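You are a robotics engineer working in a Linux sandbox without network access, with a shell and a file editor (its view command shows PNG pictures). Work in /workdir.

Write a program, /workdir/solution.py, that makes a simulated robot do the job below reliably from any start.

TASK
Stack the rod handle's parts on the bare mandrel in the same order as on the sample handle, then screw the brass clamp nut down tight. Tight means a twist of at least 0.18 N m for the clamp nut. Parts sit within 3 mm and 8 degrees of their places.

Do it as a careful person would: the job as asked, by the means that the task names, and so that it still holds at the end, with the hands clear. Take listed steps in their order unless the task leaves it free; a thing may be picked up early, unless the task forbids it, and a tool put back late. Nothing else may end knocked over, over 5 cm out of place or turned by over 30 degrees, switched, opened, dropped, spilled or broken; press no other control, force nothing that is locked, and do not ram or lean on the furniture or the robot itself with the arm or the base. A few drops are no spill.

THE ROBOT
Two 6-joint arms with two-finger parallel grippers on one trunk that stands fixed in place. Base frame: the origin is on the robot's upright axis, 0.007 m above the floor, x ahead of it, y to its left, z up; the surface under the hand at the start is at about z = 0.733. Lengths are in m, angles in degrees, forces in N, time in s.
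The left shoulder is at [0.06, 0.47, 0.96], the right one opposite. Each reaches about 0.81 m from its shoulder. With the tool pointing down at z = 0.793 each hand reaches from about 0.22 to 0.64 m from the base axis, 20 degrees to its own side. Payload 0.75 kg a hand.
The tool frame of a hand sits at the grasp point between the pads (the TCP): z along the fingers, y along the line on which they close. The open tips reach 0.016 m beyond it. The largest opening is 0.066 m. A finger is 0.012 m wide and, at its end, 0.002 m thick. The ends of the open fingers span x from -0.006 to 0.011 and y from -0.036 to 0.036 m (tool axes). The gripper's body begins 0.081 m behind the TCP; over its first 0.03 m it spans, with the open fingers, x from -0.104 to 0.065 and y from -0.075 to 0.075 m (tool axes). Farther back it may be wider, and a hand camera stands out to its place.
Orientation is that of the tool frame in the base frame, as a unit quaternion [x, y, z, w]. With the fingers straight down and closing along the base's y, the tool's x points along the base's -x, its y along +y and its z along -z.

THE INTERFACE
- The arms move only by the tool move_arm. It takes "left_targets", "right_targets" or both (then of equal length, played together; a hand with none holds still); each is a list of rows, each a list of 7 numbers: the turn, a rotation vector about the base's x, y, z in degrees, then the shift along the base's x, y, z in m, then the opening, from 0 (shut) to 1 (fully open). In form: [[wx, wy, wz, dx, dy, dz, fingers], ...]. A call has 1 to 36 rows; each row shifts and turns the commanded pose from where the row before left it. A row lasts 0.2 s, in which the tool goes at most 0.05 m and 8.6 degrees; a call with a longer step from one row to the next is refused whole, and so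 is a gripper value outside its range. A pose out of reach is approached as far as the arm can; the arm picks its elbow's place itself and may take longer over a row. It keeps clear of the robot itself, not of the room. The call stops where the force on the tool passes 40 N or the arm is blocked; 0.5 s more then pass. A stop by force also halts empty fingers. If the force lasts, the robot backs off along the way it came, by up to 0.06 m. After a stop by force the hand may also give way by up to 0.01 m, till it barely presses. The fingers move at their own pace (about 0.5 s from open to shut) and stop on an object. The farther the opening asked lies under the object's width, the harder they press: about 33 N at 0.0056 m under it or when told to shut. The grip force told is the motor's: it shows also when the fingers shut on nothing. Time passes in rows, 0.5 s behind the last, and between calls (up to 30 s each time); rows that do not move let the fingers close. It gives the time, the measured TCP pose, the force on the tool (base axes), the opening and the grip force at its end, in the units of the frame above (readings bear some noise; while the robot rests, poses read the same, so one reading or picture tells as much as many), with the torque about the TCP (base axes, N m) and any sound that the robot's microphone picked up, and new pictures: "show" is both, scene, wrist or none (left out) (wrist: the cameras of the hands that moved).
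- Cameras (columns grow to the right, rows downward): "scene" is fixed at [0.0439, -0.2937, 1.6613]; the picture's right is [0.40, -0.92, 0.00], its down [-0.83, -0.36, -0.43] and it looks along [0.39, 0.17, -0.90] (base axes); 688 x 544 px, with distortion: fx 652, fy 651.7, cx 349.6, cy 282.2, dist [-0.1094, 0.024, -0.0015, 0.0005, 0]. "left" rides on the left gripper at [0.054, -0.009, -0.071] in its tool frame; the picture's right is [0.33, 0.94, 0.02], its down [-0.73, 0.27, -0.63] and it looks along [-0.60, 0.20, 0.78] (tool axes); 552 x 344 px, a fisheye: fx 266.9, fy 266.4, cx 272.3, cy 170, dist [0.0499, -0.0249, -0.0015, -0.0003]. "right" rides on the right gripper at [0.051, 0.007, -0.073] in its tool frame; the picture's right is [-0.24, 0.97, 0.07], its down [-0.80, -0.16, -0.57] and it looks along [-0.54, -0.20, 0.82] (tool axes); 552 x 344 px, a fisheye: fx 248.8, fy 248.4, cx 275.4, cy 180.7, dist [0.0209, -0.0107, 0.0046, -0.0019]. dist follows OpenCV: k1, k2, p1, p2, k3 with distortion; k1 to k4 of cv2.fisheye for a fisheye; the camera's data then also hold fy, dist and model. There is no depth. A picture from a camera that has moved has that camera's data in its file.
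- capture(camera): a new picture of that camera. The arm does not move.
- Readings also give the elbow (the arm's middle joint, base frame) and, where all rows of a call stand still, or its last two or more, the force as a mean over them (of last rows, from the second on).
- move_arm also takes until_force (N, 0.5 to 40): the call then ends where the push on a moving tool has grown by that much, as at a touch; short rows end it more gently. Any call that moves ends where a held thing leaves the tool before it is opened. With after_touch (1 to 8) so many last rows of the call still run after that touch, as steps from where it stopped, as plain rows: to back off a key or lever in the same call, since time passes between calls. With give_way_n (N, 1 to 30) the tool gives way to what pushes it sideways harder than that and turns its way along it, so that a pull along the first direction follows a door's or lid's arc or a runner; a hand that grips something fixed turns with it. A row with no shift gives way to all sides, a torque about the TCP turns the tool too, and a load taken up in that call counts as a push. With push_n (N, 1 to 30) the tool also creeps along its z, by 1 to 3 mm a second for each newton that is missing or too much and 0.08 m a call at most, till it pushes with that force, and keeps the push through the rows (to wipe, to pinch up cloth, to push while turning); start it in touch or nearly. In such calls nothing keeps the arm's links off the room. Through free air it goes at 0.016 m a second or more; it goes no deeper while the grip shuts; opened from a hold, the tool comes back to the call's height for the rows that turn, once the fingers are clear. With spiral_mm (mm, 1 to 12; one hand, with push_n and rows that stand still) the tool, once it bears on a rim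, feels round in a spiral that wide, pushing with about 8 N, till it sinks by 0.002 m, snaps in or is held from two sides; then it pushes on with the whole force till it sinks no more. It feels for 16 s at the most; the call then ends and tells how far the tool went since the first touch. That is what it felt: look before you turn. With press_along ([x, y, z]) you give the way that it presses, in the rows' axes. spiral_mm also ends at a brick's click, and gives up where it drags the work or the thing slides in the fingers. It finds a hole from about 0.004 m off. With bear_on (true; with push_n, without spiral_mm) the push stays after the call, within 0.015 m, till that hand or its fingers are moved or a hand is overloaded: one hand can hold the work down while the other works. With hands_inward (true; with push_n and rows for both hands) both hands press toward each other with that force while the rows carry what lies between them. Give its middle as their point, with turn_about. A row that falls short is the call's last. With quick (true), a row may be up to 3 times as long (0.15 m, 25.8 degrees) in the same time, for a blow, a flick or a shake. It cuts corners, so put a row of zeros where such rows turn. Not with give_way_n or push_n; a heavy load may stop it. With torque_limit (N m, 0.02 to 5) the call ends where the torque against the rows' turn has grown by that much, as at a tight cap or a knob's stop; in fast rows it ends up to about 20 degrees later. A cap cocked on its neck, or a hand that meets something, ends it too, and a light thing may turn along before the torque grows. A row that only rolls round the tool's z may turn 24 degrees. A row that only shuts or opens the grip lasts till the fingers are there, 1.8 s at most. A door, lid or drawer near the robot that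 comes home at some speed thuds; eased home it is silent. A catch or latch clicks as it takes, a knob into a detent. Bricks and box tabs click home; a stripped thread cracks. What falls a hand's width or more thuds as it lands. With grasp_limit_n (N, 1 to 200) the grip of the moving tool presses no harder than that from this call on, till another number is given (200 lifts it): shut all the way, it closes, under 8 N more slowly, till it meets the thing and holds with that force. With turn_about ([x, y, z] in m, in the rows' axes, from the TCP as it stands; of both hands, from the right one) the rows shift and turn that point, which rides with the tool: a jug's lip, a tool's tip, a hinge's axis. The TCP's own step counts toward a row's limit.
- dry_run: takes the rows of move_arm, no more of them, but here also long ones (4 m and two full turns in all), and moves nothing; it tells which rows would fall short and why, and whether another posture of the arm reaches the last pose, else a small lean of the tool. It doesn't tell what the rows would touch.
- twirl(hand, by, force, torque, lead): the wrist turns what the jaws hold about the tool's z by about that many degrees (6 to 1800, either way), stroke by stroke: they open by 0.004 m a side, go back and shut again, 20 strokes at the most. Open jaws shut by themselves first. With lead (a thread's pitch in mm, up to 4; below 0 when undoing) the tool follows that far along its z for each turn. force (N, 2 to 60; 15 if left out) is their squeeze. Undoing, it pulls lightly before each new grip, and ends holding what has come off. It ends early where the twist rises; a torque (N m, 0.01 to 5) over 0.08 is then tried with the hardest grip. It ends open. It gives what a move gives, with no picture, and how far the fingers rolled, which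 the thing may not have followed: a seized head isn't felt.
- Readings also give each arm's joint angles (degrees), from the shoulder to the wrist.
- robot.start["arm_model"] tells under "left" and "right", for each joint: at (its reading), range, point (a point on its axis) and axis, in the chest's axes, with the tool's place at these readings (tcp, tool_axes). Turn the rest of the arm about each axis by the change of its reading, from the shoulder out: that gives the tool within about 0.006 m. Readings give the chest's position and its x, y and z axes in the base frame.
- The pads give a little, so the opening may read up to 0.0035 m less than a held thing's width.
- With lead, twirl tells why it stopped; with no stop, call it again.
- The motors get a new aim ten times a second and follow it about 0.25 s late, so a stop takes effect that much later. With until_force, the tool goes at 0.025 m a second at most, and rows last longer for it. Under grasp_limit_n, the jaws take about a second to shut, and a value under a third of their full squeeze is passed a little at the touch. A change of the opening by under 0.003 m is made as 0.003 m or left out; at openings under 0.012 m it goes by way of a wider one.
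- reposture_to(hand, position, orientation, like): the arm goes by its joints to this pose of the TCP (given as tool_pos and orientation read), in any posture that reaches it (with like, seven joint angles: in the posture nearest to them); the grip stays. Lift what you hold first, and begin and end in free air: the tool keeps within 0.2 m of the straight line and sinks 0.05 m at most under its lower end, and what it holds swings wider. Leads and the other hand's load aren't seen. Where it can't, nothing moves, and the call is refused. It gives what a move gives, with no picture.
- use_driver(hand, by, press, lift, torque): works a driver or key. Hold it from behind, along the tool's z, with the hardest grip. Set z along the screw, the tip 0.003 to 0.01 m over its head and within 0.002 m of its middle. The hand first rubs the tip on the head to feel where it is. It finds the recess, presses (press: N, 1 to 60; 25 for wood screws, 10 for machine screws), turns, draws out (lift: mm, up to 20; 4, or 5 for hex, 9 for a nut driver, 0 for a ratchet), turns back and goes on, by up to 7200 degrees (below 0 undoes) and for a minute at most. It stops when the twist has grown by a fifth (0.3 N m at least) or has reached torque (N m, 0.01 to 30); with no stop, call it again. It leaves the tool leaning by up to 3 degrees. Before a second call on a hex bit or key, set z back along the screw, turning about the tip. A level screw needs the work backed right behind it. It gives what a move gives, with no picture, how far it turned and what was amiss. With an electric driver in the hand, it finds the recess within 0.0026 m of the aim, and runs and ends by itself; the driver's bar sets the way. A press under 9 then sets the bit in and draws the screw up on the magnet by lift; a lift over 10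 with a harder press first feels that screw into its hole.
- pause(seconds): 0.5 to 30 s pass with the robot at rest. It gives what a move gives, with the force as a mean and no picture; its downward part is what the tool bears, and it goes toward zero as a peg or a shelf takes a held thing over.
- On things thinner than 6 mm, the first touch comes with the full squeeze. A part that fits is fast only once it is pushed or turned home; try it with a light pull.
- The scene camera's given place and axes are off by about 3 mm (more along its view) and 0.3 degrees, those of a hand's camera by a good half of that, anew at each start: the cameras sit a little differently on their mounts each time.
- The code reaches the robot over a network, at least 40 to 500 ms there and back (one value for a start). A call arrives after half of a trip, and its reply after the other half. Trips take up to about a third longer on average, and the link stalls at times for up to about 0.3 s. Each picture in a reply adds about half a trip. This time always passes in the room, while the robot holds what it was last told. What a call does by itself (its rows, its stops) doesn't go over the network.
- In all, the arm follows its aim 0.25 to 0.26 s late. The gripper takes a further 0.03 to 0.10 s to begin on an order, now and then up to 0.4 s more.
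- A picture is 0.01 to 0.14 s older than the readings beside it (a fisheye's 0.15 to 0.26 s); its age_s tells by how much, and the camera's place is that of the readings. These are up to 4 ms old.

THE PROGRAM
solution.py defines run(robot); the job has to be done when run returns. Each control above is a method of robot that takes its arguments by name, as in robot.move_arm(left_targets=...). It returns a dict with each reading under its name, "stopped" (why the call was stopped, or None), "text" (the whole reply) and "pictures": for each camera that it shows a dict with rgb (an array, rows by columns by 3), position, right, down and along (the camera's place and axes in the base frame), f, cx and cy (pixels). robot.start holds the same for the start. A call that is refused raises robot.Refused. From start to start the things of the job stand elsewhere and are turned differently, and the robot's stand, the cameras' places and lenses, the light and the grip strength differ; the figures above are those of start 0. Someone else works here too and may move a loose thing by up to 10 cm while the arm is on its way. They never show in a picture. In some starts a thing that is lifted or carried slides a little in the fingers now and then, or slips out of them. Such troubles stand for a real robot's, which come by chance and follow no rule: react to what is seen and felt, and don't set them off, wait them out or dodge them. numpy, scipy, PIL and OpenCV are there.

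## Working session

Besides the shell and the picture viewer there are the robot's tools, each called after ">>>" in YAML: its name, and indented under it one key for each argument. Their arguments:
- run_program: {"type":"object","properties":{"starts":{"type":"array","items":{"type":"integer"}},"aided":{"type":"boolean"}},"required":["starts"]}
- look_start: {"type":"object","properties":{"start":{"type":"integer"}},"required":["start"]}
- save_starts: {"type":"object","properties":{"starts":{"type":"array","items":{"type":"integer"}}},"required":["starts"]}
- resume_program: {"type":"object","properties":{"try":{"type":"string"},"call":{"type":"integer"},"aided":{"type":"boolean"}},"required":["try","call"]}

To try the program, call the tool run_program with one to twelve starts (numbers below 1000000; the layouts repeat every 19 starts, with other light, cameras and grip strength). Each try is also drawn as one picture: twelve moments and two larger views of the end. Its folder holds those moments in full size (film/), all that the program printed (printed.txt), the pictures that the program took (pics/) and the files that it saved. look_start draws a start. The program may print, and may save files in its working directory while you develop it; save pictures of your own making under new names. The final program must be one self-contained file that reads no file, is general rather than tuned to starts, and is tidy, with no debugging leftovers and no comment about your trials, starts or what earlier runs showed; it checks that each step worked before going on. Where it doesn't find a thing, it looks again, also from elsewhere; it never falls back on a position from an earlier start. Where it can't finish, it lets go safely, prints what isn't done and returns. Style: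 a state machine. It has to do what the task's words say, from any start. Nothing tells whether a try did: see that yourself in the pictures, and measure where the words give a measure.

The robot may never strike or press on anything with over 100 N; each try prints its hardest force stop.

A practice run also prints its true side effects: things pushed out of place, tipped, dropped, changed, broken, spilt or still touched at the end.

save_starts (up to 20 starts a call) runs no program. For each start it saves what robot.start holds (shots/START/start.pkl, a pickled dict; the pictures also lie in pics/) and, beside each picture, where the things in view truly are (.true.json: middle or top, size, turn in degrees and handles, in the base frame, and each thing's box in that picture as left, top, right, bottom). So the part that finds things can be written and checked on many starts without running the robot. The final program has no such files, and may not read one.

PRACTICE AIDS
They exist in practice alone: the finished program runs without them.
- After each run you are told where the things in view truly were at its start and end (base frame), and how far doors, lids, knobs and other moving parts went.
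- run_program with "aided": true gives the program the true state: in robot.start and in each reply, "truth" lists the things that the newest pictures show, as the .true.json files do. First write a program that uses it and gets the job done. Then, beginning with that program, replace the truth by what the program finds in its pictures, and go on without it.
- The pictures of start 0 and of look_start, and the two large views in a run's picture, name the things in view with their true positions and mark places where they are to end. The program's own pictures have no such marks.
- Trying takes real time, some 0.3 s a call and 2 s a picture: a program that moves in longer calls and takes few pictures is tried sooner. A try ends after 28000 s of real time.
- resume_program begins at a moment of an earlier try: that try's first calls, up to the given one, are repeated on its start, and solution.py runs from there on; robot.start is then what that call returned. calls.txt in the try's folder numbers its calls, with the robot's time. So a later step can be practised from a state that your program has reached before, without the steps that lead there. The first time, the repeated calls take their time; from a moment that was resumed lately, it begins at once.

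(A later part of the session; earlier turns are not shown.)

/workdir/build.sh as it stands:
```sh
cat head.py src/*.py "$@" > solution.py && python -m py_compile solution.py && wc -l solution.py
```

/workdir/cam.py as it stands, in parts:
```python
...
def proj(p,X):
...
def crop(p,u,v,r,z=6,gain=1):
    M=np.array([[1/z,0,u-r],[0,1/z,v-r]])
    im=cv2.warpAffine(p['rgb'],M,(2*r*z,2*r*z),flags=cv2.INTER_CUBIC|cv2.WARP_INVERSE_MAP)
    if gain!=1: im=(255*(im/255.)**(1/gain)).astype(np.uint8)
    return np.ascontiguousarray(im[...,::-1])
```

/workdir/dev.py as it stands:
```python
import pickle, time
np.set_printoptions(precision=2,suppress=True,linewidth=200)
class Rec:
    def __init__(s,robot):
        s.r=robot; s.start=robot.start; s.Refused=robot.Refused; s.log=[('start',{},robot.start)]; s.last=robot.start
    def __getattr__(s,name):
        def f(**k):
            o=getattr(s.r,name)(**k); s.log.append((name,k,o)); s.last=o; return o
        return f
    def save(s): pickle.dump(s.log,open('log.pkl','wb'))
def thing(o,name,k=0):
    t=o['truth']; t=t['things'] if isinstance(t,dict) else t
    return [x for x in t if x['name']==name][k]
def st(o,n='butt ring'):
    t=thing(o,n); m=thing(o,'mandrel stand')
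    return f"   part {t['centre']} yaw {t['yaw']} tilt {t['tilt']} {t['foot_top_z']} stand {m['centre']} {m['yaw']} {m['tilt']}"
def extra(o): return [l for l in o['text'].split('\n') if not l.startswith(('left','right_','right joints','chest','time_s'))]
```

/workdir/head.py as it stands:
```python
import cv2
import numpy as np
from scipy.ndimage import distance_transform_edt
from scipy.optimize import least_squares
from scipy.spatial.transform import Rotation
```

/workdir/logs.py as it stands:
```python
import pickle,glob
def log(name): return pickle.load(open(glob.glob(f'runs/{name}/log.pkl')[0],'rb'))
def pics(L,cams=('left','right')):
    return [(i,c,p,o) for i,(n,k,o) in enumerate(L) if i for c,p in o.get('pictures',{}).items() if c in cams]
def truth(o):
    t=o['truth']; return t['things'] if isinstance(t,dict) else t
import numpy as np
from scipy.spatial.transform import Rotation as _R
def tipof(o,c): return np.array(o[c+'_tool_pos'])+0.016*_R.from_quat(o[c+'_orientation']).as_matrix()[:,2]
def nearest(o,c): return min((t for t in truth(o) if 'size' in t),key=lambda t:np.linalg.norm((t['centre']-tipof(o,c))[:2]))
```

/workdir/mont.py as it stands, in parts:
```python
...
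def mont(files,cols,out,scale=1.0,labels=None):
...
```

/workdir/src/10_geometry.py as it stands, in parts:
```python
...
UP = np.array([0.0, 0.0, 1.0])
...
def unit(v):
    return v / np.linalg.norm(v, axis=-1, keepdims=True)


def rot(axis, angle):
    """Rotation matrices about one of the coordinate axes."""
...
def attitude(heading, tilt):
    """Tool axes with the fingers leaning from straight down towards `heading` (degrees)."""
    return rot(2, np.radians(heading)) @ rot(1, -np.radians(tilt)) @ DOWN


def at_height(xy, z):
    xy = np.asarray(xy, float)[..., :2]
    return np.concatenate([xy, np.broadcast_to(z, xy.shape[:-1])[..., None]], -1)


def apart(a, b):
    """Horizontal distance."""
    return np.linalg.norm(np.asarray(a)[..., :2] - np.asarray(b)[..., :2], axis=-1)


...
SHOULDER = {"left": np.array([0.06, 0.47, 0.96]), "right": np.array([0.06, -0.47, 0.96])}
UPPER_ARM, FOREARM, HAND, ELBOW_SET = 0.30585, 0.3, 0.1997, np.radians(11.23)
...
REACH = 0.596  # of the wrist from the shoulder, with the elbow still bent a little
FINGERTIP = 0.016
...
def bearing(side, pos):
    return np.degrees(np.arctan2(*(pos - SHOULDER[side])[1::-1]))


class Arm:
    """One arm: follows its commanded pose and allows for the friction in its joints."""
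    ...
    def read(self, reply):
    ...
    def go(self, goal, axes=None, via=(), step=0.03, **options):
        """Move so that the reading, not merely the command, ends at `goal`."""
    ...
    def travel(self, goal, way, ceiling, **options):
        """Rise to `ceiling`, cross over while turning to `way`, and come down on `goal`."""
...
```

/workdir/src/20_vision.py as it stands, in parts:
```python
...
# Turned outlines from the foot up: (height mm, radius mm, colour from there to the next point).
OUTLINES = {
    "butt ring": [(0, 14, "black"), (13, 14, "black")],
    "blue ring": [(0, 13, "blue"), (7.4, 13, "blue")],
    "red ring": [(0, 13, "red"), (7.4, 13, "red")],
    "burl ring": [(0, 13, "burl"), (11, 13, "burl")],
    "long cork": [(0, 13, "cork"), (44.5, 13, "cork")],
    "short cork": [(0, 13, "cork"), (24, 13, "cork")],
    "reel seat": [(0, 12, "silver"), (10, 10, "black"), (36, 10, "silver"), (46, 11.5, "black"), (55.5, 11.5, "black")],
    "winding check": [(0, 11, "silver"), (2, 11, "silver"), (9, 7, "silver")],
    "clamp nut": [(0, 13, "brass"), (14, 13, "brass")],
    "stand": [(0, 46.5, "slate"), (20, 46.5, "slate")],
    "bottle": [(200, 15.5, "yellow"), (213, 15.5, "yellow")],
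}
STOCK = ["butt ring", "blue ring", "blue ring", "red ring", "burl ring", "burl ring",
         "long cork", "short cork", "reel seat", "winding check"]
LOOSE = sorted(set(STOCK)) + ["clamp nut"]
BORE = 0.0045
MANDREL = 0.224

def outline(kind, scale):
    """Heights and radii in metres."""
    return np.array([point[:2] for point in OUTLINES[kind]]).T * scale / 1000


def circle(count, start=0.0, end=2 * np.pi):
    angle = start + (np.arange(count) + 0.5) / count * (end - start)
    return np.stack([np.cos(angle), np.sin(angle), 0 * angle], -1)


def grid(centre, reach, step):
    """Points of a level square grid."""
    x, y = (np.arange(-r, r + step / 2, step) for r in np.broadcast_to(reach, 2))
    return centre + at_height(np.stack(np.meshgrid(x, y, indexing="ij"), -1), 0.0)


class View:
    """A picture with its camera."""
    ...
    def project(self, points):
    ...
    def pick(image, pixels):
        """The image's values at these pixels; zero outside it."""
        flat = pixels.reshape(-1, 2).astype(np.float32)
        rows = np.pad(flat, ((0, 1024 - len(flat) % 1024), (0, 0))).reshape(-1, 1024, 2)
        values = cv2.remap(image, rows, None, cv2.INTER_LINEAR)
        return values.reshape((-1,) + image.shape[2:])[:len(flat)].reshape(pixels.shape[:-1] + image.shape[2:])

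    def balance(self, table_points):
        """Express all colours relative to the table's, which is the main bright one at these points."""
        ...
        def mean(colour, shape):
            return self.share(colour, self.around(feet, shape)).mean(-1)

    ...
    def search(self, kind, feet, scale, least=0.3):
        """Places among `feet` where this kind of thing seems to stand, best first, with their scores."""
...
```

View /workdir/v/a.png

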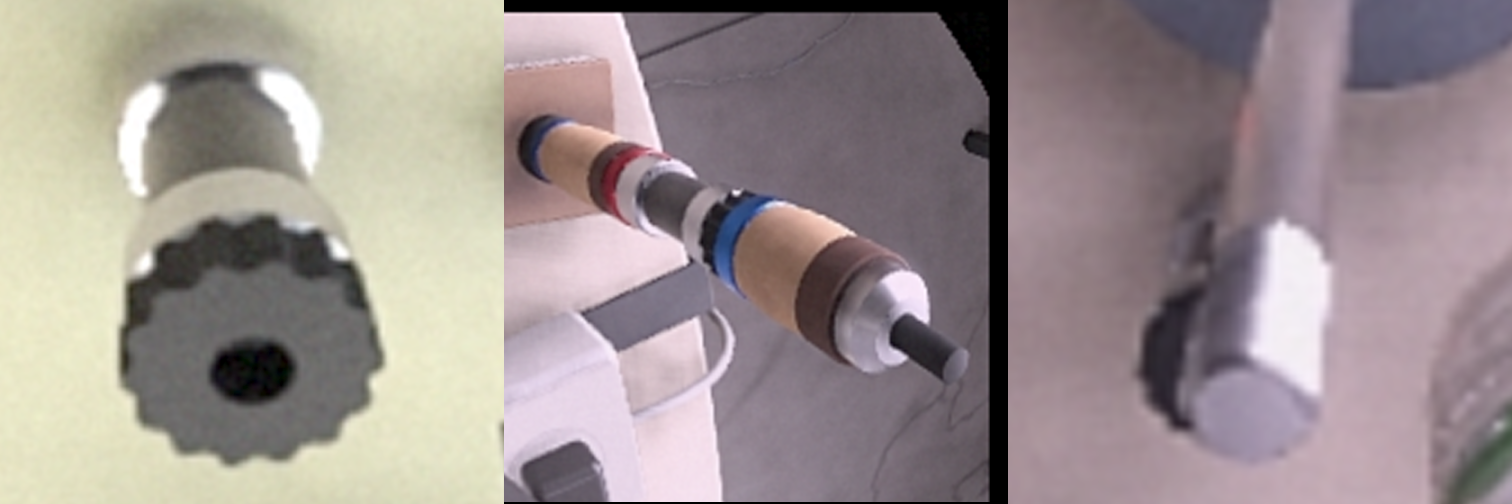

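```bash
cd /workdir && python - <<'E'
import re
s=open('src/20_vision.py').read()
a=s.index('OUTLINES = {'); b=s.index('STOCK =')
s=s[:a]+'''OUTLINES = {
    "butt ring": [(0, 13.5, "black"), (2, 15, "black"), (12, 15, "black"), (14, 14, "black")],
    "blue ring": [(0, 13.5, "blue"), (0.7, 14, "blue"), (7.3, 14, "blue"), (8, 13.5, "blue")],
    "red ring": [(0, 13.5, "red"), (0.7, 14, "red"), (7.3, 14, "red"), (8, 13.5, "red")],
    "burl ring": [(0, 13.5, "burl"), (0.7, 14, "burl"), (11.3, 14, "burl"), (12, 13.5, "burl")],
    "long cork": [(0, 13, "cork"), (12, 13.9, "cork"), (24, 14.2, "cork"), (36, 13.9, "cork"), (48, 13, "cork")],
    "short cork": [(0, 13, "cork"), (6.5, 13.9, "cork"), (13, 14.2, "cork"), (19.5, 13.9, "cork"), (26, 13, "cork")],
    "reel seat": [(0, 12.5, "silver"), (10, 12.5, "silver"), (13, 9.5, "black"), (38, 9.5, "silver"), (41, 12.5, "silver"),
                  (50, 12.5, "black"), (60, 12.5, "black")],
    "winding check": [(0, 12, "silver"), (2, 12, "silver"), (10, 7.5, "silver")],
    "clamp nut": [(0, 13.9, "brass"), (15, 13.9, "brass")],
    "stand": [(0, 50, "slate"), (20, 50, "slate")],
    "mandrel": [(0, 50, "slate"), (19, 50, "slate"), (20, 49, "slate"), (20.1, 4, "silver"), (241.3, 4, "silver"), (242, 3.4, "silver")],
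    "bottle": [(200, 15.5, "yellow"), (213, 15.5, "yellow")],
}
'''+s[b:]
s=s.replace('MANDREL = 0.224','MANDREL = 0.242')
open('src/20_vision.py','w').write(s)
E
cat > src/25_fit.py <<'E'


# ---------------------------------------------------------------- exact poses from edges


def contour(kind, scale, foot, axis, eye):
    """The edges that a turned part shows to `eye`: points and tangents."""
    z, r = outline(kind, scale)
    high = (eye - foot) @ axis
    x = unit(eye - foot - high * axis)
    far = (eye - foot) @ x
    turn_away = (r[:-1] + np.diff(r) / np.diff(z) * (high - z[:-1])) / far  # cosine at which each band leaves the view
    limits = np.concatenate([[2.0], turn_away, [-2.0]])
    points, tangents = [], []
    for i in range(len(z)):
        ring = circle(48 if r[i] > 0.005 else 32)
        below, above = ring[:, 0] > limits[i], ring[:, 0] > limits[i + 1]
        sharp = i == len(z) - 1 and z[i] - z[i - 1] > 0.003
        ring = ring[(below != above) | sharp]
        points.append(ring * r[i] + z[i] * UP)
        tangents.append(np.cross(UP, ring))
    for i in np.flatnonzero(abs(turn_away) < 1):
        count = int(min(round((z[i + 1] - z[i]) / 0.003), 40))
        at = (np.arange(count)[:, None] + 0.5) / max(count, 1)
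        for sign in (-1, 1):
            out = np.array([turn_away[i], sign * np.sqrt(1 - turn_away[i] ** 2), 0])
            a, b = out * r[i] + z[i] * UP, out * r[i + 1] + z[i + 1] * UP
            points.append(a + at * (b - a))
            tangents.append(np.tile(unit(b - a), (count, 1)))
    if kind in LOOSE:
        points.append(circle(16) * BORE * scale + z[-1] * UP)
        tangents.append(np.cross(UP, circle(16)))
    points, tangents = np.concatenate(points), np.concatenate(tangents)
    sight = np.array([far, 0, high]) - points
    crossing = points[:, None] + sight[:, None] * ((z - points[:, 2:]) / sight[:, 2:])[..., None]
    hidden = ((z > points[:, 2:] + 0.001) & (apart(crossing, np.zeros(2)) < r - 0.0001)).any(1)
    frame = np.array([x, np.cross(axis, x), axis])
    return foot + points[~hidden] @ frame, tangents[~hidden] @ frame


class Edges:
    """The colour edges of a view, and the poses of turned parts that fit them."""

    def __init__(self, view):
        self.view = view
        rgb = cv2.GaussianBlur(view.rgb, (0, 0), 0.7)
        grey = rgb.mean(-1, keepdims=True)
        level = cv2.GaussianBlur(grey, (0, 0), 6)[..., None] + 40
        channels = np.concatenate([grey, 1.5 * cv2.GaussianBlur(rgb[..., ::2] - grey, (0, 0), 0.7)], -1)
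        self.slopes = [cv2.Sobel(channels, cv2.CV_32F, *order, scale=1 / 8) / level for order in ((1, 0), (0, 1))]

    def across(self, points, tangents):
        """Pixels of edge points and the unit normals of the edges there."""
        pixels = self.view.project(points)
        along = unit(self.view.project(points + 1e-4 * tangents) - pixels)
        return pixels, along[..., ::-1] * [1, -1]

    def strength(self, pixels, normals):
        """How clear an edge with these normals is at these pixels, from 0 to 1."""
        dx, dy = (View.pick(slope, pixels) for slope in self.slopes)
        nx, ny = normals[..., :1], normals[..., 1:]
        slope = np.sqrt(np.maximum(((dx * nx + dy * ny) ** 2 - 0.5 * (dx * ny - dy * nx) ** 2).sum(-1), 0))
        return slope / (slope + 0.02)

    def nearest(self, pixels, normals, spread):
        """For each point the distance along its normal to the likeliest edge, and that edge's strength."""
        steps = np.arange(-2.5 * spread - 1, 2.5 * spread + 1.1, 0.5)
        profile = self.strength(pixels[:, None] + steps[:, None] * normals[:, None], normals[:, None])
        profile = cv2.GaussianBlur(profile / (1 - profile), (5, 1), 1.0)
        before, here, after = profile[:, :-2], profile[:, 1:-1], profile[:, 2:]
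        clear = here / (1 + here) * ((here >= before) & (here > after))
        best = np.arange(len(pixels)), (clear**2 * np.exp(-0.5 * (steps[1:-1] / spread) ** 2)).argmax(1)
        shift = 0.25 * (after - before)[best] / np.maximum(2 * here - before - after, 1e-6)[best]
        return steps[1:-1][best[1]] + np.clip(shift, -0.25, 0.25), clear[best]

    def slide(self, kind, scale, foot, axis, shifts, keep=None):
        """The shift of the part that lays most of its contour on edges, and how much of it."""
        points, tangents = contour(kind, scale, foot, axis, self.view.pos)
        if keep:
            points, tangents = points[keep((points - foot) @ axis)], tangents[keep((points - foot) @ axis)]
        score = (self.strength(*self.across(points + shifts[:, None], tangents)) ** 2).mean(-1)
        return shifts[score.argmax()], score.max()

    def fit(self, kind, scale, foot, axis, lean=0.05, keep=None, spreads=(3, 3, 2, 2, 1.4, 1, 1, 1)):
        """Refine a pose whose axis is known to `lean` (radians). Returns foot, axis and the share of edges that agree."""
        expected = axis
        for spread in spreads:
            points, tangents = contour(kind, scale, foot, axis, self.view.pos)
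            if keep:
                points, tangents = points[keep((points - foot) @ axis)], tangents[keep((points - foot) @ axis)]
            pixels, normals = self.across(points, tangents)
            gap, clear = self.nearest(pixels, normals, spread)
            sides = np.linalg.svd(axis[None])[2][1:]
            moves = [*np.eye(3), *(np.cross(np.cross(axis, side), points - foot) for side in sides)]
            slopes = np.array([((self.view.project(points + 1e-5 * move) - pixels) * normals).sum(-1) for move in moves]).T / 1e-5
            prior = np.diag([0, 0, 0, 1, 1]) / lean**2 + np.diag([1, 1, 1, 0, 0]) / 0.01**2
            pull = prior @ np.concatenate([np.zeros(3), sides @ (expected - axis)])
            step = np.zeros(5)
            for width in (1.0, 0.6, 0.4):
                weight = clear**2 / (1 + ((gap - slopes @ step) / (width * spread)) ** 2)
                step = np.linalg.solve(slopes.T * weight @ slopes + prior, slopes.T @ (weight * gap) + pull)
            foot, axis = foot + step[:3], unit(axis + step[3:] @ sides)
        return foot, axis, float(np.mean((abs(gap - slopes @ step) < 1) & (clear > 0.4)))
E
cat > fitlib.py <<'E'
from logs import *; from mont import mont; from lib import *; from cam import crop,proj
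KIND={'butt ring':'butt ring','long cork grip':'long cork','short cork grip':'short cork','burl ring':'burl ring','rod reel seat':'reel seat','winding check':'winding check','clamp nut':'clamp nut'}
def draw(v,kind,s,foot,axis,z=3,r=44,at=None,keep=None):
    pts,_=contour(kind,s,foot,axis,v.pos)
    if keep: pts=pts[keep((pts-foot)@axis)]
    u=v.project(pts); c=(u.max(0)+u.min(0))/2 if at is None else v.project(at)
    need=(u.max(0)-u.min(0)).max()/2+4
    if at is None and need>r: z=z*r/need; r=need
    M=np.array([[1/z,0,c[0]-r],[0,1/z,c[1]-r]]); n=int(round(2*r*z))
    im=cv2.warpAffine(v.data['rgb'],M,(n,n),flags=cv2.INTER_CUBIC|cv2.WARP_INVERSE_MAP); im=np.ascontiguousarray((255*(im/255.)**0.8).astype(np.uint8)[...,::-1])
    for q in (u-c+r)*z: cv2.circle(im,tuple((q*16).round().astype(int)),12,(0,255,0),-1,cv2.LINE_AA,4)
    return im
def closeups(name,skip=5):
    L=log(name); s=[t for t in truth(L[3][2]) if t['name']=='mandrel stand'][0]['size'][2]/0.242
    for i,c,p,o in pics(L)[skip:]:
        t=nearest(o,c); v=View(p); f=at_height(t['centre'],t['foot_top_z'][0]); v.balance(grid(f,0.06,0.004))
        ks=[KIND[t['name']]] if t['name'] in KIND else ['blue ring','red ring']
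        found=[(sc,k,ft) for k in ks for sc,ft in v.search(k,grid(f,0.024,0.002),s,0.05)[:1]]
        yield i,v,s,o,c,t,(max(found,key=lambda x:x[0]) if found else (0,ks[0],f))
E
python - <<'E'
from fitlib import *
ims=[];lab=[]
for n in (2,8,10):
    for i,v,s,o,c,t,(sc,k,f0) in closeups(f'014_start{n}'):
        f,ax,q=Edges(v).fit(k,s,f0,UP,0.1)
        E=Rotation.align_vectors([UP],[ax])[0].as_matrix(); tip=tipof(o,c); X=tip+E@(f-tip)
        print(n,i,k[:9],round(sc,2),round(q,2),'ax',np.degrees(ax[:2]).round(1),'err',((X-at_height(t['centre'],t['foot_top_z'][0]))*1000).round(1))
        if tip[2]-f[2]<0.06 or k in('long cork','reel seat'): ims.append(draw(v,k,s,f,ax)); lab.append(f'{n}:{i}')
mont(ims,5,'v/a.png',1,lab)
E
```

```text
2 9 butt ring 0.86 1.0 ax [2.6 4.4] err [-2.4  2.5 -0.3]
2 10 butt ring 0.91 1.0 ax [2.7 5.3] err [-2.5  0.4 -1.1]
2 11 red ring 0.79 0.94 ax [1.6 1.2] err [-4.4 -2.6 -0.7]
2 12 red ring 0.76 0.96 ax [1.5 1.9] err [-3.  -1.9  1.7]
2 13 short cor 0.64 0.92 ax [1.1 0.5] err [-0.8 -4.2  4.1]
2 14 short cor 0.62 0.92 ax [1.8 0.7] err [ 0.6 -3.6  3.6]
2 15 winding c 0.77 0.88 ax [-2.1  5.4] err [-6.9  3.1  3.4]
2 16 winding c 0.73 0.7 ax [2.7 2.8] err [-0.9 -0.5  1.5]
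8 9 blue ring 0.95 1.0 ax [-0.2 -1.7] err [-1.3 -5.5 -4.4]
8 10 blue ring 0.97 0.88 ax [0.1 0.9] err [-1.4 -3.2 -0.5]
8 12 long cork 0.81 0.89 ax [-1.5  0.8] err [-2.5 -7.5  3.4]
8 13 short cor 0.86 0.94 ax [-0.1  0.1] err [ 0.9 -7.5  2.3]
8 14 short cor 0.89 0.98 ax [-0.2  0.4] err [-0.1 -7.   1.3]
8 15 burl ring 0.95 0.93 ax [-0.7  1.1] err [-2.6 -8.   3.1]
8 16 burl ring 0.93 0.94 ax [-0.9  0.9] err [-3.  -8.2  2.5]
8 17 winding c 0.76 0.88 ax [-4.9 -3.7] err [ -5.7 -12.    6.1]
8 18 winding c 0.78 0.7 ax [-7.2 -4.2] err [-2.  -6.9  3.7]
8 19 clamp nut 0.94 0.79 ax [-7.6  8.1] err [-9.8 -0.5  3.4]
8 20 clamp nut 0.92 0.65 ax [-0.5  3.5] err [-1.9 -8.4  0.1]
10 9 butt ring 0.79 1.0 ax [-0.2  2.6] err [-1.5  5.2 -4.4]
10 10 butt ring 0.69 0.97 ax [-1.4  2.4] err [-3.3  3.7 -3.8]
10 11 blue ring 0.86 0.87 ax [-0.9 -0.1] err [-0.9  1.1 -4.6]
10 12 blue ring 0.71 0.82 ax [-1.4  0. ] err [-2.5  1.2 -3.4]
10 14 long cork 0.67 0.97 ax [-1.3  1.1] err [-2.   3.   1.8]
10 15 burl ring 0.8 1.0 ax [-0.5  0.6] err [-3.4  7.7  2. ]
10 16 burl ring 0.72 1.0 ax [-0.8 -0. ] err [-5.3  6.9  2.6]
10 17 red ring 0.89 0.91 ax [-0.4  0.5] err [-1.8  1.1 -6.5]
10 18 red ring 0.92 0.94 ax [-1.8  1.5] err [-4.   1.5 -4. ]
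10 19 reel seat 0.71 0.57 ax [-1.1  0.3] err [-3.1  7.8  2. ]
10 20 blue ring 0.93 0.99 ax [-4.5  2.3] err [-3.9  8.  -4.1]
10 21 blue ring 0.92 0.81 ax [-1.1  0.5] err [-1.   5.8 -0.2]
10 22 burl ring 0.91 1.0 ax [-0.1  1. ] err [-0.4  5.9 -0.4]
10 23 burl ring 0.87 1.0 ax [-0.6  0.4] err [-3.   5.4 -0. ]
10 25 clamp nut 0.81 0.67 ax [2.7 0.7] err [ 2.7  1.1 -7. ]
10 26 clamp nut 0.79 0.6 ax [0.4 0. ] err [-2.7  0.6 -5.5]
```

View /workdir/v/a.png

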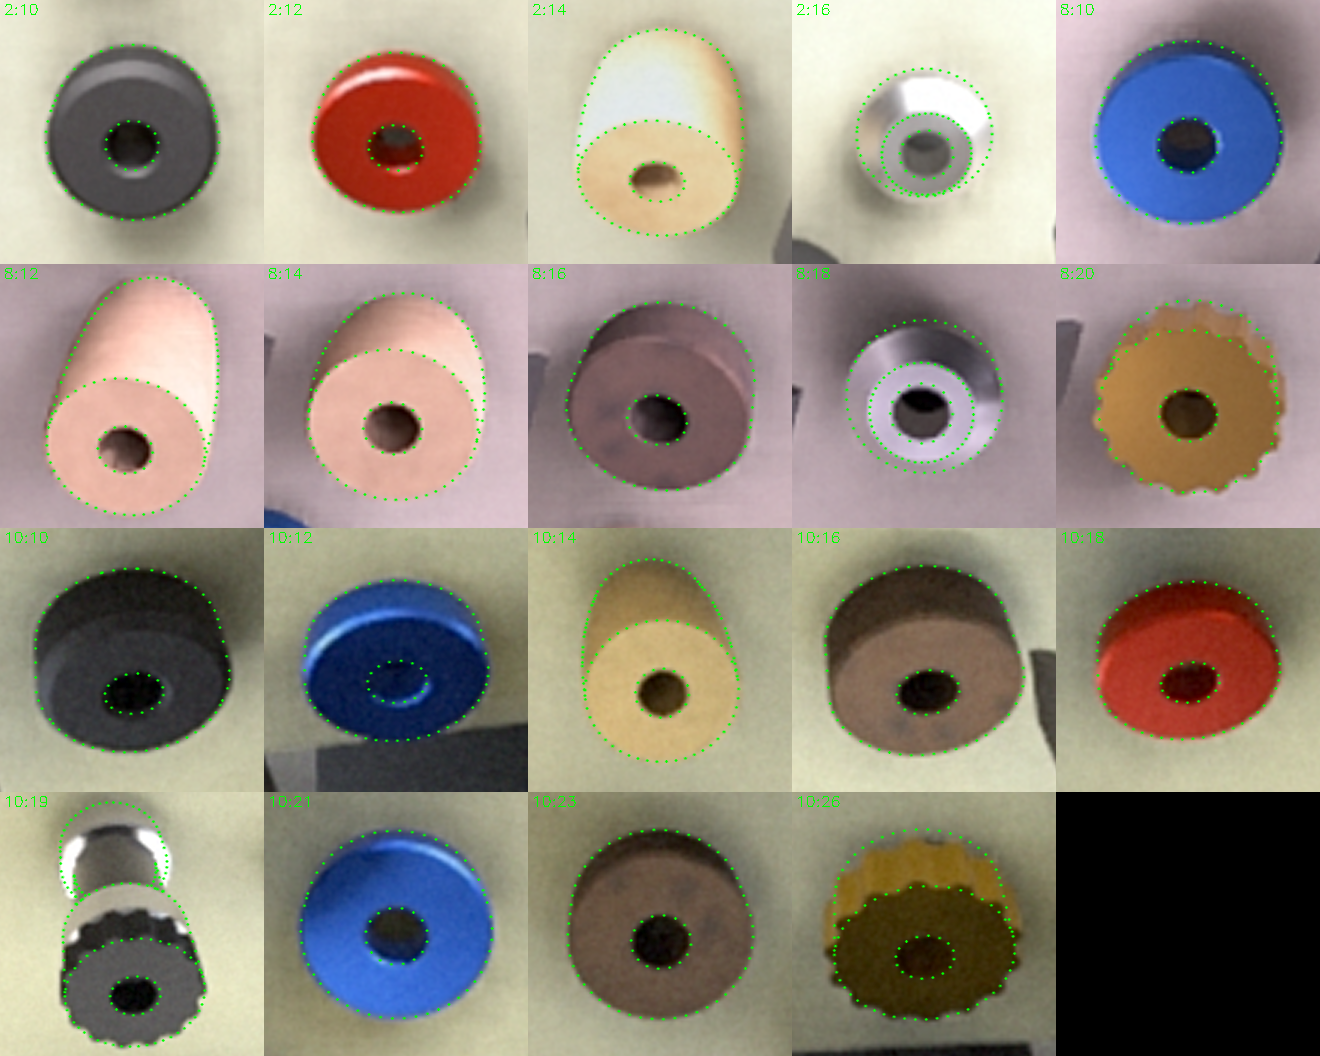

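```bash
cd /workdir && python - <<'E'
s=open('src/25_fit.py').read()
a=s.index('    def slide('); b=s.index('    def fit(')
s=s[:a]+'''    def slide(self, kind, scale, foot, axis, foot_shifts, top_shifts, keep=None):
        """Try these shifts of the part's two ends. Returns the foot and axis that lay most of its contour on edges."""
        points, tangents = contour(kind, scale, foot, axis, self.view.pos, keep)
        length = outline(kind, scale)[0][-1]
        share = ((points - foot) @ axis / length)[:, None]
        lows, tops = (shifts.reshape(-1, 1, 3) for shifts in np.broadcast_arrays(foot_shifts, top_shifts))
        score = [(self.strength(*self.across(points + low + share * (top - low), tangents)) ** 2).mean(-1)
                 for low, top in zip(*(np.array_split(shifts, len(lows) // 500 + 1) for shifts in (lows, tops)))]
        best = np.concatenate(score).argmax()
        return foot + lows[best, 0], unit(axis + (tops - lows)[best, 0] / length)

'''+s[b:]
s=s.replace('''self.view.pos)
            if keep:
                points, tangents = points[keep((points - foot) @ axis)], tangents[keep((points - foot) @ axis)]
''','''self.view.pos, keep)
''')
s=s.replace('def contour(kind, scale, foot, axis, eye):','def contour(kind, scale, foot, axis, eye, keep=None):')
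s=s.replace('''    frame = np.array([x,''','''    if keep:
        hidden |= ~keep(points[:, 2])
    frame = np.array([x,''')
open('src/25_fit.py','w').write(s)
s=open('src/20_vision.py').read()
s=s.replace('(20.1, 4, "silver"), (241.3','(20.1, 4, "silver"), (218, 4, "silver"), (241.3')
open('src/20_vision.py','w').write(s)
E
cat > t3.py <<'E'
from fitlib import *
import time
ims=[];lab=[]
for n in (2,8,10):
    L=log(f'014_start{n}'); t=[t for t in truth(L[3][2]) if t['name']=='mandrel stand'][0]; s=t['size'][2]/0.242
    F=at_height(t['centre'],t['foot_top_z'][0]); rays=[]
    for i,c,p,o in pics(L)[:5]:
        v=View(p); v.balance(grid(F,0.1,0.004)); sc,f0=v.search('stand',grid(F,0.05,0.003),s,0.05)[0]
        e=Edges(v); t0=time.time()
        f0,ax,q=e.fit('mandrel',s,f0,UP,0.01,keep=lambda z:z<0.019)
        f,ax=e.slide('mandrel',s,f0,UP,np.zeros(3),grid(at_height(F-f0,0),0.016,0.0005))
        f,ax,q=e.fit('mandrel',s,f,ax,0.1,spreads=(1.4,1,1,1,1))
        E=Rotation.align_vectors([UP],[ax])[0].as_matrix(); tip=tipof(o,c); top=f+ax*0.242*s; X=tip+E@(top-tip); C=tip+E@(v.pos-tip); rays.append((C,unit(X-C)))
        print(n,i,round(sc,2),round(q,2),'ax',np.degrees(ax[:2]).round(2),'err',((X-F-0.242*s*UP)*1000).round(2),round(time.time()-t0,2))
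        ims.append(draw(v,'mandrel',s,f,ax,5,26,top-0.01*ax)); lab.append(f'{n}:{i}')
    A=sum(np.eye(3)-np.outer(d,d) for C,d in rays); P=np.linalg.solve(A,sum((np.eye(3)-np.outer(d,d))@C for C,d in rays))
    print('tri',(P-F-0.242*s*UP)*1000,[((C+d*(P[2]-C[2])/d[2]-P)[:2]*1000).round(2) for C,d in rays])
mont(ims,5,'v/a.png',1,lab)
E
python t3.py
```

```text
2 4 0.86 0.81 ax [2.85 1.73] err [-1.75  1.66  1.74] 0.13
2 5 0.85 0.8 ax [2.91 1.76] err [-0.77  0.89  0.86] 0.12
2 6 0.79 0.72 ax [2.99 1.63] err [-0.8   0.28 -0.27] 0.13
2 7 0.84 0.74 ax [3.08 1.65] err [-1.24  0.81  1.24] 0.13
2 8 0.79 0.85 ax [2.98 1.78] err [-0.56 -0.63  1.07] 0.13
tri [-1.694  1.369  2.793] [array([-0.35,  0.57]), array([0.35, 0.11]), array([-0.22,  0.17]), array([-0.31,  0.47]), array([ 0.51, -1.28])]
8 4 0.93 0.72 ax [-0.93  1.01] err [-1.11 -4.78 -1.14] 0.13
8 5 0.92 0.76 ax [-1.11  1.16] err [-0.95 -5.28  0.5 ] 0.13
8 6 0.87 0.76 ax [-1.12  1.17] err [-1.03 -5.06  1.49] 0.13
8 7 0.9 0.68 ax [-1.    1.07] err [-1.32 -4.93  1.07] 0.13
8 8 0.92 0.81 ax [-1.13  1.14] err [-0.51 -6.    1.52] 0.13
tri [-1.628 -4.709  2.379] [array([-0.53,  0.69]), array([ 0.  , -0.09]), array([ 0.24, -0.07]), array([-0.5 ,  0.52]), array([ 0.75, -1.  ])]
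10 4 0.61 0.8 ax [-1.95  0.65] err [0.41 0.76 0.04] 0.13
10 5 0.68 0.76 ax [-1.94  0.7 ] err [0.61 1.14 0.07] 0.13
10 6 0.64 0.97 ax [-1.89  0.68] err [ 0.73  1.45 -0.57] 0.13
10 7 0.61 0.89 ax [-1.85  0.8 ] err [0.58 1.05 0.9 ] 0.14
10 8 0.67 0.94 ax [-1.89  0.66] err [ 1.55  2.92 -0.38] 0.14
tri [-0.225  0.378  2.62 ] [array([-0.14, -0.41]), array([-0.01, -0.1 ]), array([-0.28, -0.28]), array([-0.17, -0.46]), array([0.58, 1.22])]
```

View /workdir/v/a.png

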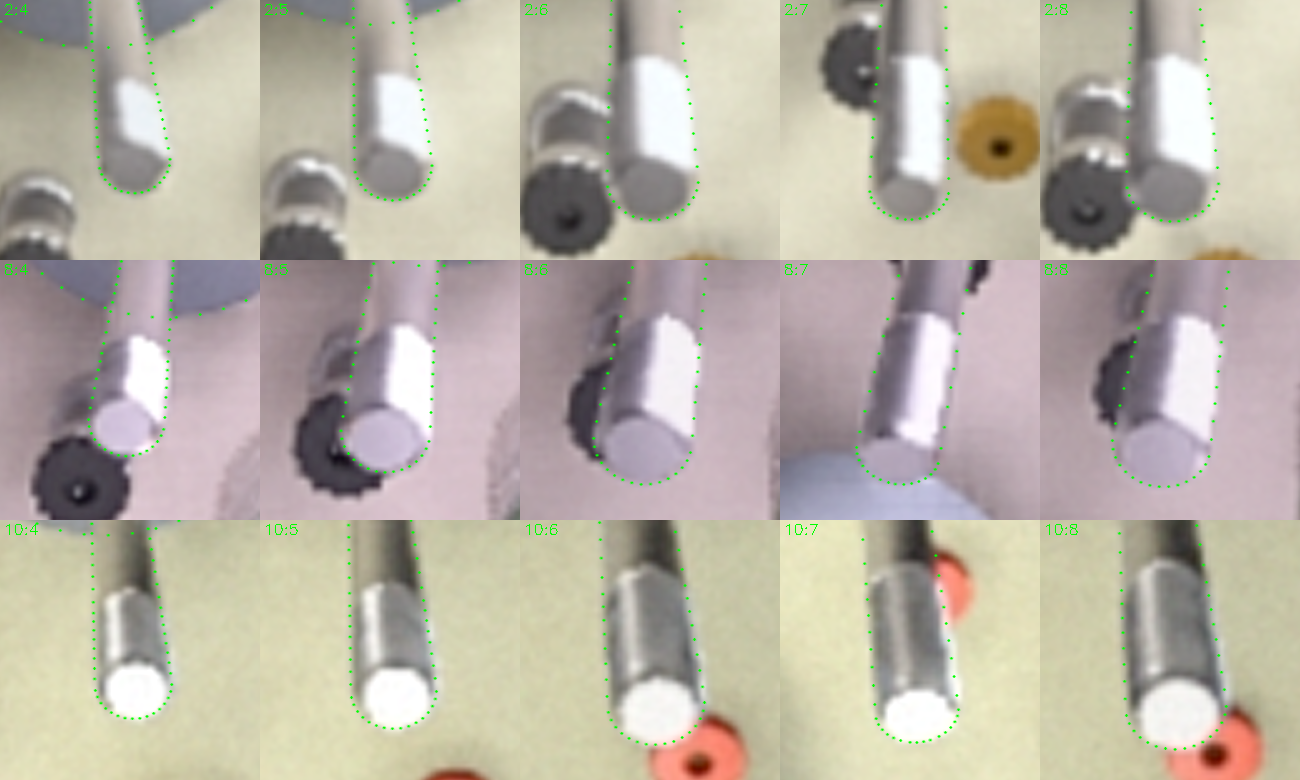

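```bash
cd /workdir && cat > exp.py <<'E'
def run(robot):
    r=Rec(robot); arms={h:Arm(r,h) for h in SHOULDER}
    def park(h): arms[h].travel(np.array([0.26,np.sign(SHOULDER[h][1])*0.52,1.05]),(0,0),1.06)
    try:
        for h in arms: park(h)
        o=r.capture(camera='scene'); t=thing(o,'mandrel stand'); s=t['size'][2]/0.242; F=at_height(t['centre'],t['foot_top_z'][0]); M=F+0.242*s*UP
        side=min(SHOULDER,key=lambda h:apart(SHOULDER[h],M)); a=arms[side]; top=M[2]+0.085
        tilt=next(t for t in range(0,40) if np.linalg.norm(M+0.04*UP-(HAND+FINGERTIP)*attitude(bearing(side,M),t)[:,2]-SHOULDER[side])<REACH-0.008)
        way=(bearing(side,M),tilt); A=attitude(*way); g=M-FINGERTIP*A[:,2]; a.opening=0.05; H=rot(2,np.radians(way[0]))
        def see(p):
            v=View(p); v.balance(grid(F,0.1,0.004)); sc,f0=v.search('stand',grid(F,0.05,0.003),s,0.05)[0]; e=Edges(v)
            f0,ax,q=e.fit('mandrel',s,f0,UP,0.01,keep=lambda z:z<0.019)
            f,ax=e.slide('mandrel',s,f0,UP,np.zeros(3),grid(at_height(F-f0,0),0.016,0.0005))
            f,ax,q=e.fit('mandrel',s,f,ax,0.1,spreads=(1.4,1,1,1,1))
            E=Rotation.align_vectors([UP],[ax])[0].as_matrix(); tip=a.pos+0.016*a.axes[:,2]; X=tip+E@(f+ax*0.242*s-tip); C=tip+E@(v.pos-tip); d=X-C
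            Y=C+d*(M[2]-C[2])/d[2]
            return np.r_[((Y-M)@H)[:2]*1000,(X-M)[2]*1000,np.degrees((ax@H)[:2])]
        a.travel(g+0.04*UP,way,top)
        for d in ((0,0,30),(0,0,20),(0,0,10),(-30,0,10),(0,0,10),(-3,0,10),(0,0,10),(0,15,10),(0,0,10),(0,-15,10),(0,0,10),(0,-1,10),(0,0,0),(0,0,-8),(0,0,4),(0,0,0),(0,0,-4)):
            a.go(g+H@d/1000,look=True); p=a.reply['pictures'][side]; p2=r.capture(camera=side)['pictures'][side]
            print(d,(a.pos-g)@H*1000,see(p),see(p2),p['age_s'])
    finally: r.save()
E
sh build.sh dev.py exp.py
```

```text
586 solution.py
```

>>> run_program:
  starts: [2,1]
  aided: true

```text
start 2: the program ran to its end; ended at 42 s after 38 calls; force stops 0; side effects: none; picture: runs/015_start2/film.png
truly, at the start (base frame, m): mandrel stand middle [0.291, 0.022, 0.843], turned -55.0 degrees; butt ring middle [0.321, 0.192, 0.737], turned 96.0 degrees; trim ring middle [0.202, -0.009, 0.734], turned 155.0 degrees; long cork grip middle [0.399, -0.223, 0.753], turned 8.0 degrees; burl ring middle [0.346, -0.211, 0.736], turned 38.0 degrees; trim ring middle [0.396, 0.006, 0.734], turned -174.0 degrees; rod reel seat middle [0.342, -0.068, 0.758], turned 106.0 degrees; trim ring middle [0.276, -0.171, 0.734], turned 116.0 degrees; short cork grip middle [0.248, 0.175, 0.742], turned 125.0 degrees; burl ring middle [0.313, -0.129, 0.736], turned -115.0 degrees; winding check middle [0.328, 0.234, 0.735], turned -33.0 degrees; clamp nut middle [0.405, -0.089, 0.737], turned 160.0 degrees; lid middle [0.465, 0.068, 0.94], turned -45.0 degrees; water bottle middle [0.465, 0.068, 0.837], turned -45.0 degrees; sample rod handle middle [0.393, 0.184, 0.845], turned -95.0 degrees; spooler plug middle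 [0.534, 0.163, 0.792], turned -88.0 degrees
truly, at the end (base frame, m): mandrel stand middle [0.291, 0.022, 0.843], turned -55.0 degrees; butt ring middle [0.321, 0.192, 0.737], turned 96.0 degrees; trim ring middle [0.202, -0.009, 0.734], turned 155.0 degrees; long cork grip middle [0.399, -0.223, 0.753], turned 8.0 degrees; burl ring middle [0.346, -0.211, 0.736], turned 38.0 degrees; trim ring middle [0.396, 0.006, 0.734], turned -174.0 degrees; rod reel seat middle [0.342, -0.068, 0.758], turned 106.0 degrees; trim ring middle [0.276, -0.171, 0.734], turned 116.0 degrees; short cork grip middle [0.248, 0.175, 0.742], turned 125.0 degrees; burl ring middle [0.313, -0.129, 0.736], turned -115.0 degrees; winding check middle [0.328, 0.234, 0.735], turned -33.0 degrees; clamp nut middle [0.405, -0.089, 0.737], turned 160.0 degrees; lid middle [0.465, 0.068, 0.94], turned -45.0 degrees; water bottle middle [0.465, 0.068, 0.837], turned -45.0 degrees; sample rod handle middle [0.393, 0.184, 0.845], turned -95.0 degrees; spooler plug middle [0.534, 0.163, 0.792], turned -88.0 degrees
truly, parts that move: power switch turns from -12 (shut) to 12 (open) degrees: 12 at the start, 12 to 12 on the way, 12 at the end; jog button slides from 0 (shut) to 4 (open) mm: -0 at the start, -0 to -0 on the way, -0 at the end; speed dial turns from 0 (shut) to 240 (open) degrees: 0 at the start, 0 to 0 on the way, 0 at the end; motor shaft turns from 0 (shut) to 360 (open) degrees: -0 at the start, -0 to -0 on the way, -0 at the end
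(0, 0, 30) [-0.2 -1.7 29.1] [-0.87 -0.03  1.08 -0.25  3.45] [-0.79 -0.16  1.55 -0.22  3.42] 0.197
(0, 0, 20) [ 0.32  0.17 20.  ] [-0.95 -0.4   0.96 -0.25  3.42] [-0.82 -0.4   0.97 -0.22  3.41] 0.214
(0, 0, 10) [-0.45 -0.22  8.7 ] [-1.12 -0.83  0.06 -0.19  3.45] [-1.13 -0.3   0.01 -0.22  3.38] 0.212
(-30, 0, 10) [-30.32   0.33   6.5 ] [-0.02 -0.3   1.63 -0.1   3.51] [ 0.5  -0.37  1.73 -0.14  3.49] 0.195
(0, 0, 10) [ 0.22 -0.    7.6 ] [ 0.06 -0.53  0.72 -0.25  3.42] [-0.49 -0.45  1.37 -0.26  3.43] 0.202
(-3, 0, 10) [-1.92  0.2  13.4 ] [-0.66 -0.42  0.73 -0.13  3.44] [-0.63 -0.41  0.33 -0.11  3.44] 0.19
(0, 0, 10) [-0.81 -0.03  9.  ] [-0.75 -0.69  0.28 -0.22  3.44] [-0.5  -0.63  0.68 -0.23  3.44] 0.22
(0, 15, 10) [-0.8  14.59  8.3 ] [ 0.06 -0.31  0.79 -0.16  3.34] [ 0.23 -0.87  0.48 -0.14  3.35] 0.195
(0, 0, 10) [ 0.46  0.67 10.2 ] [-0.43 -0.78  1.22 -0.16  3.38] [-0.54 -0.38  1.18 -0.24  3.41] 0.202
(0, -15, 10) [ -0.05 -14.49   9.7 ] [-0.82 -0.31  1.18 -0.08  3.43] [-0.72 -0.11  1.39 -0.08  3.44] 0.2
(0, 0, 10) [ 0.44 -0.9   9.2 ] [-0.63 -0.23  1.14 -0.18  3.45] [-0.68 -0.38  1.33 -0.19  3.45] 0.191
(0, -1, 10) [-0.32 -0.85 12.  ] [-0.25 -0.42  1.21 -0.2   3.39] [-0.6  -0.47  1.39 -0.2   3.37] 0.211
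(0, 0, 0) [-0.32 -0.62 -0.6 ] [-0.68 -0.54  1.32 -0.25  3.46] [-0.35 -0.53  1.58 -0.21  3.43] 0.199
(0, 0, -8) [-0.31  0.27 -8.5 ] [ 0.22 -0.76  1.1  -0.1   3.45] [ 0.24 -0.77  1.11 -0.09  3.46] 0.203
(0, 0, 4) [0.32 0.4  5.9 ] [-0.21 -0.44  2.15 -0.21  3.48] [-0.46 -0.51  1.69 -0.21  3.48] 0.201
(0, 0, 0) [-0.13  0.4  -0.4 ] [-0.54 -0.57  0.69 -0.14  3.43] [-0.16 -0.54  0.85 -0.13  3.4 ] 0.196
(0, 0, -4) [ 0.    0.22 -3.3 ] [-0.21 -0.73  1.23 -0.2   3.44] [-0.17 -0.72  1.45 -0.21  3.43] 0.19

start 1: the program ran to its end; ended at 42 s after 38 calls; force stops 0; side effects: none; picture: runs/015_start1/film.png
truly, at the start (base frame, m): mandrel stand middle [0.495, -0.032, 0.851], turned -100.0 degrees; butt ring middle [0.403, -0.186, 0.745], turned 86.0 degrees; trim ring middle [0.416, 0.036, 0.743], turned -79.0 degrees; long cork grip middle [0.374, -0.03, 0.761], turned -119.0 degrees; burl ring middle [0.414, -0.073, 0.744], turned -5.0 degrees; trim ring middle [0.399, -0.286, 0.743], turned -75.0 degrees; rod reel seat middle [0.453, -0.29, 0.767], turned -1.0 degrees; trim ring middle [0.452, -0.131, 0.743], turned 85.0 degrees; short cork grip middle [0.48, 0.049, 0.751], turned -9.0 degrees; burl ring middle [0.457, -0.187, 0.744], turned -167.0 degrees; winding check middle [0.524, -0.181, 0.744], turned -33.0 degrees; clamp nut middle [0.346, -0.112, 0.746], turned -76.0 degrees; sample rod handle middle [0.531, 0.113, 0.853], turned -87.0 degrees; lid middle [0.608, -0.029, 0.949], turned -99.0 degrees; water bottle middle [0.608, -0.029, 0.845], turned -99.0 degrees; power switch middle [0.686, -0.524, 0.841], turned to 12.0 degrees (shut -12.0, open 12.0)
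truly, at the end (base frame, m): mandrel stand middle [0.495, -0.032, 0.851], turned -100.0 degrees; butt ring middle [0.403, -0.186, 0.745], turned 86.0 degrees; trim ring middle [0.416, 0.036, 0.743], turned -79.0 degrees; long cork grip middle [0.374, -0.03, 0.761], turned -119.0 degrees; burl ring middle [0.414, -0.073, 0.744], turned -5.0 degrees; trim ring middle [0.399, -0.286, 0.743], turned -75.0 degrees; rod reel seat middle [0.453, -0.29, 0.767], turned -1.0 degrees; trim ring middle [0.452, -0.131, 0.743], turned 85.0 degrees; short cork grip middle [0.48, 0.049, 0.751], turned -9.0 degrees; burl ring middle [0.457, -0.187, 0.744], turned -167.0 degrees; winding check middle [0.524, -0.181, 0.744], turned -33.0 degrees; clamp nut middle [0.346, -0.112, 0.746], turned -76.0 degrees; lid middle [0.608, -0.029, 0.949], turned -99.0 degrees; water bottle middle [0.608, -0.029, 0.845], turned -99.0 degrees; sample rod handle middle [0.531, 0.113, 0.853], turned -87.0 degrees; spooler plug middle [0.683, 0.055, 0.801], turned -92.0 degrees
truly, parts that move: power switch turns from -12 (shut) to 12 (open) degrees: 12 at the start, 12 to 12 on the way, 12 at the end; jog button slides from 0 (shut) to 4 (open) mm: -0 at the start, -0 to -0 on the way, -0 at the end; speed dial turns from 0 (shut) to 240 (open) degrees: 0 at the start, 0 to 0 on the way, 0 at the end
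(0, 0, 30) [ 0.17  0.45 27.47] [ 4.05  1.27  0.04 -0.89 -2.72] [ 4.36  1.35  1.04 -0.93 -2.66] 0.191
(0, 0, 20) [ 0.31  0.73 15.87] [-1.06  2.15  0.24 -2.14 -2.42] [-0.99  2.06  0.57 -2.2  -2.45] 0.183
(0, 0, 10) [-0.4  -0.4   7.57] [-0.21  1.95  2.4  -2.3  -2.4 ] [-0.26  1.95  2.15 -2.27 -2.39] 0.185
(-30, 0, 10) [-29.95   0.12  -1.63] [ 6.02  0.42  1.84 -0.78 -2.72] [ 8.54  0.21  2.48 -0.73 -2.74] 0.171
(0, 0, 10) [-0.33 -0.19 11.57] [ 0.02  1.92  1.37 -2.28 -2.41] [-0.81  1.79 -0.61 -2.05 -2.5 ] 0.183
(-3, 0, 10) [-3.08  0.17 10.47] [-1.06  2.19  2.32 -2.38 -2.39] [-0.59  2.14  1.86 -2.32 -2.39] 0.182
(0, 0, 10) [0.67 0.37 9.57] [-0.59  1.99 -0.11 -2.06 -2.53] [-0.29  2.03  0.46 -2.08 -2.46] 0.171
(0, 15, 10) [-0.49 14.02  7.57] [ 5.07  0.2   2.85 -1.01 -2.69] [ 5.21  0.38  2.68 -0.97 -2.69] 0.173
(0, 0, 10) [ 0.6   0.59 11.57] [-0.41  1.54 -0.04 -2.03 -2.47] [-0.62  1.91 -0.87 -2.02 -2.49] 0.166
(0, -15, 10) [ -0.52 -14.76   8.47] [ 5.8   1.61  1.15 -0.84 -2.66] [ 5.93  1.67  1.46 -0.91 -2.62] 0.171
(0, 0, 10) [ 0.45 -0.4  11.47] [-0.45  1.93  0.32 -2.13 -2.43] [-0.82  2.09  0.55 -2.23 -2.44] 0.173
(0, -1, 10) [-0.61 -0.33  8.67] [-0.65  1.88  1.18 -2.21 -2.45] [-0.57  1.81  1.61 -2.28 -2.42] 0.165
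(0, 0, 0) [ 0.52 -0.76  0.87] [-0.28  1.83  0.05 -2.01 -2.42] [ 0.38  1.72  0.52 -1.99 -2.42] 0.171
(0, 0, -8) [-0.04 -0.76 -8.83] [ 6.67  0.8   2.91 -1.   -2.61] [ 6.98  0.79  2.88 -0.95 -2.63] 0.166
(0, 0, 4) [ 0.24 -0.05  4.17] [ 1.05  1.9   2.07 -2.22 -2.38] [-0.25  1.99  1.53 -2.25 -2.39] 0.192
(0, 0, 0) [-0.61 -0.05 -0.63] [ 4.01  1.07  1.22 -0.97 -2.62] [ 6.15  0.85  2.85 -1.1  -2.58] 0.164
(0, 0, -4) [ 0.31  0.3  -4.03] [ 5.71  1.07  2.68 -1.08 -2.61] [ 6.    0.75  2.61 -1.01 -2.61] 0.186
```

```bash
cd /workdir && cat > t3.py <<'E'
from fitlib import *
ims=[];lab=[]
for name,idx in (('015_start1',(0,2,6,14,30)),('015_start2',(0,2,6,14,30))):
    L=log(name); t=[t for t in truth(L[3][2]) if t['name']=='mandrel stand'][0]; s=t['size'][2]/0.242
    F=at_height(t['centre'],t['foot_top_z'][0]); P=pics(L)
    for j in idx:
        i,c,p,o=P[j]; u=proj(p,F+0.232*s*UP); ims.append(crop(p,*u,26,5)); lab.append(j)
mont(ims,5,'v/a.png',1,lab)
E
python t3.py
```

```text
(no output)
```

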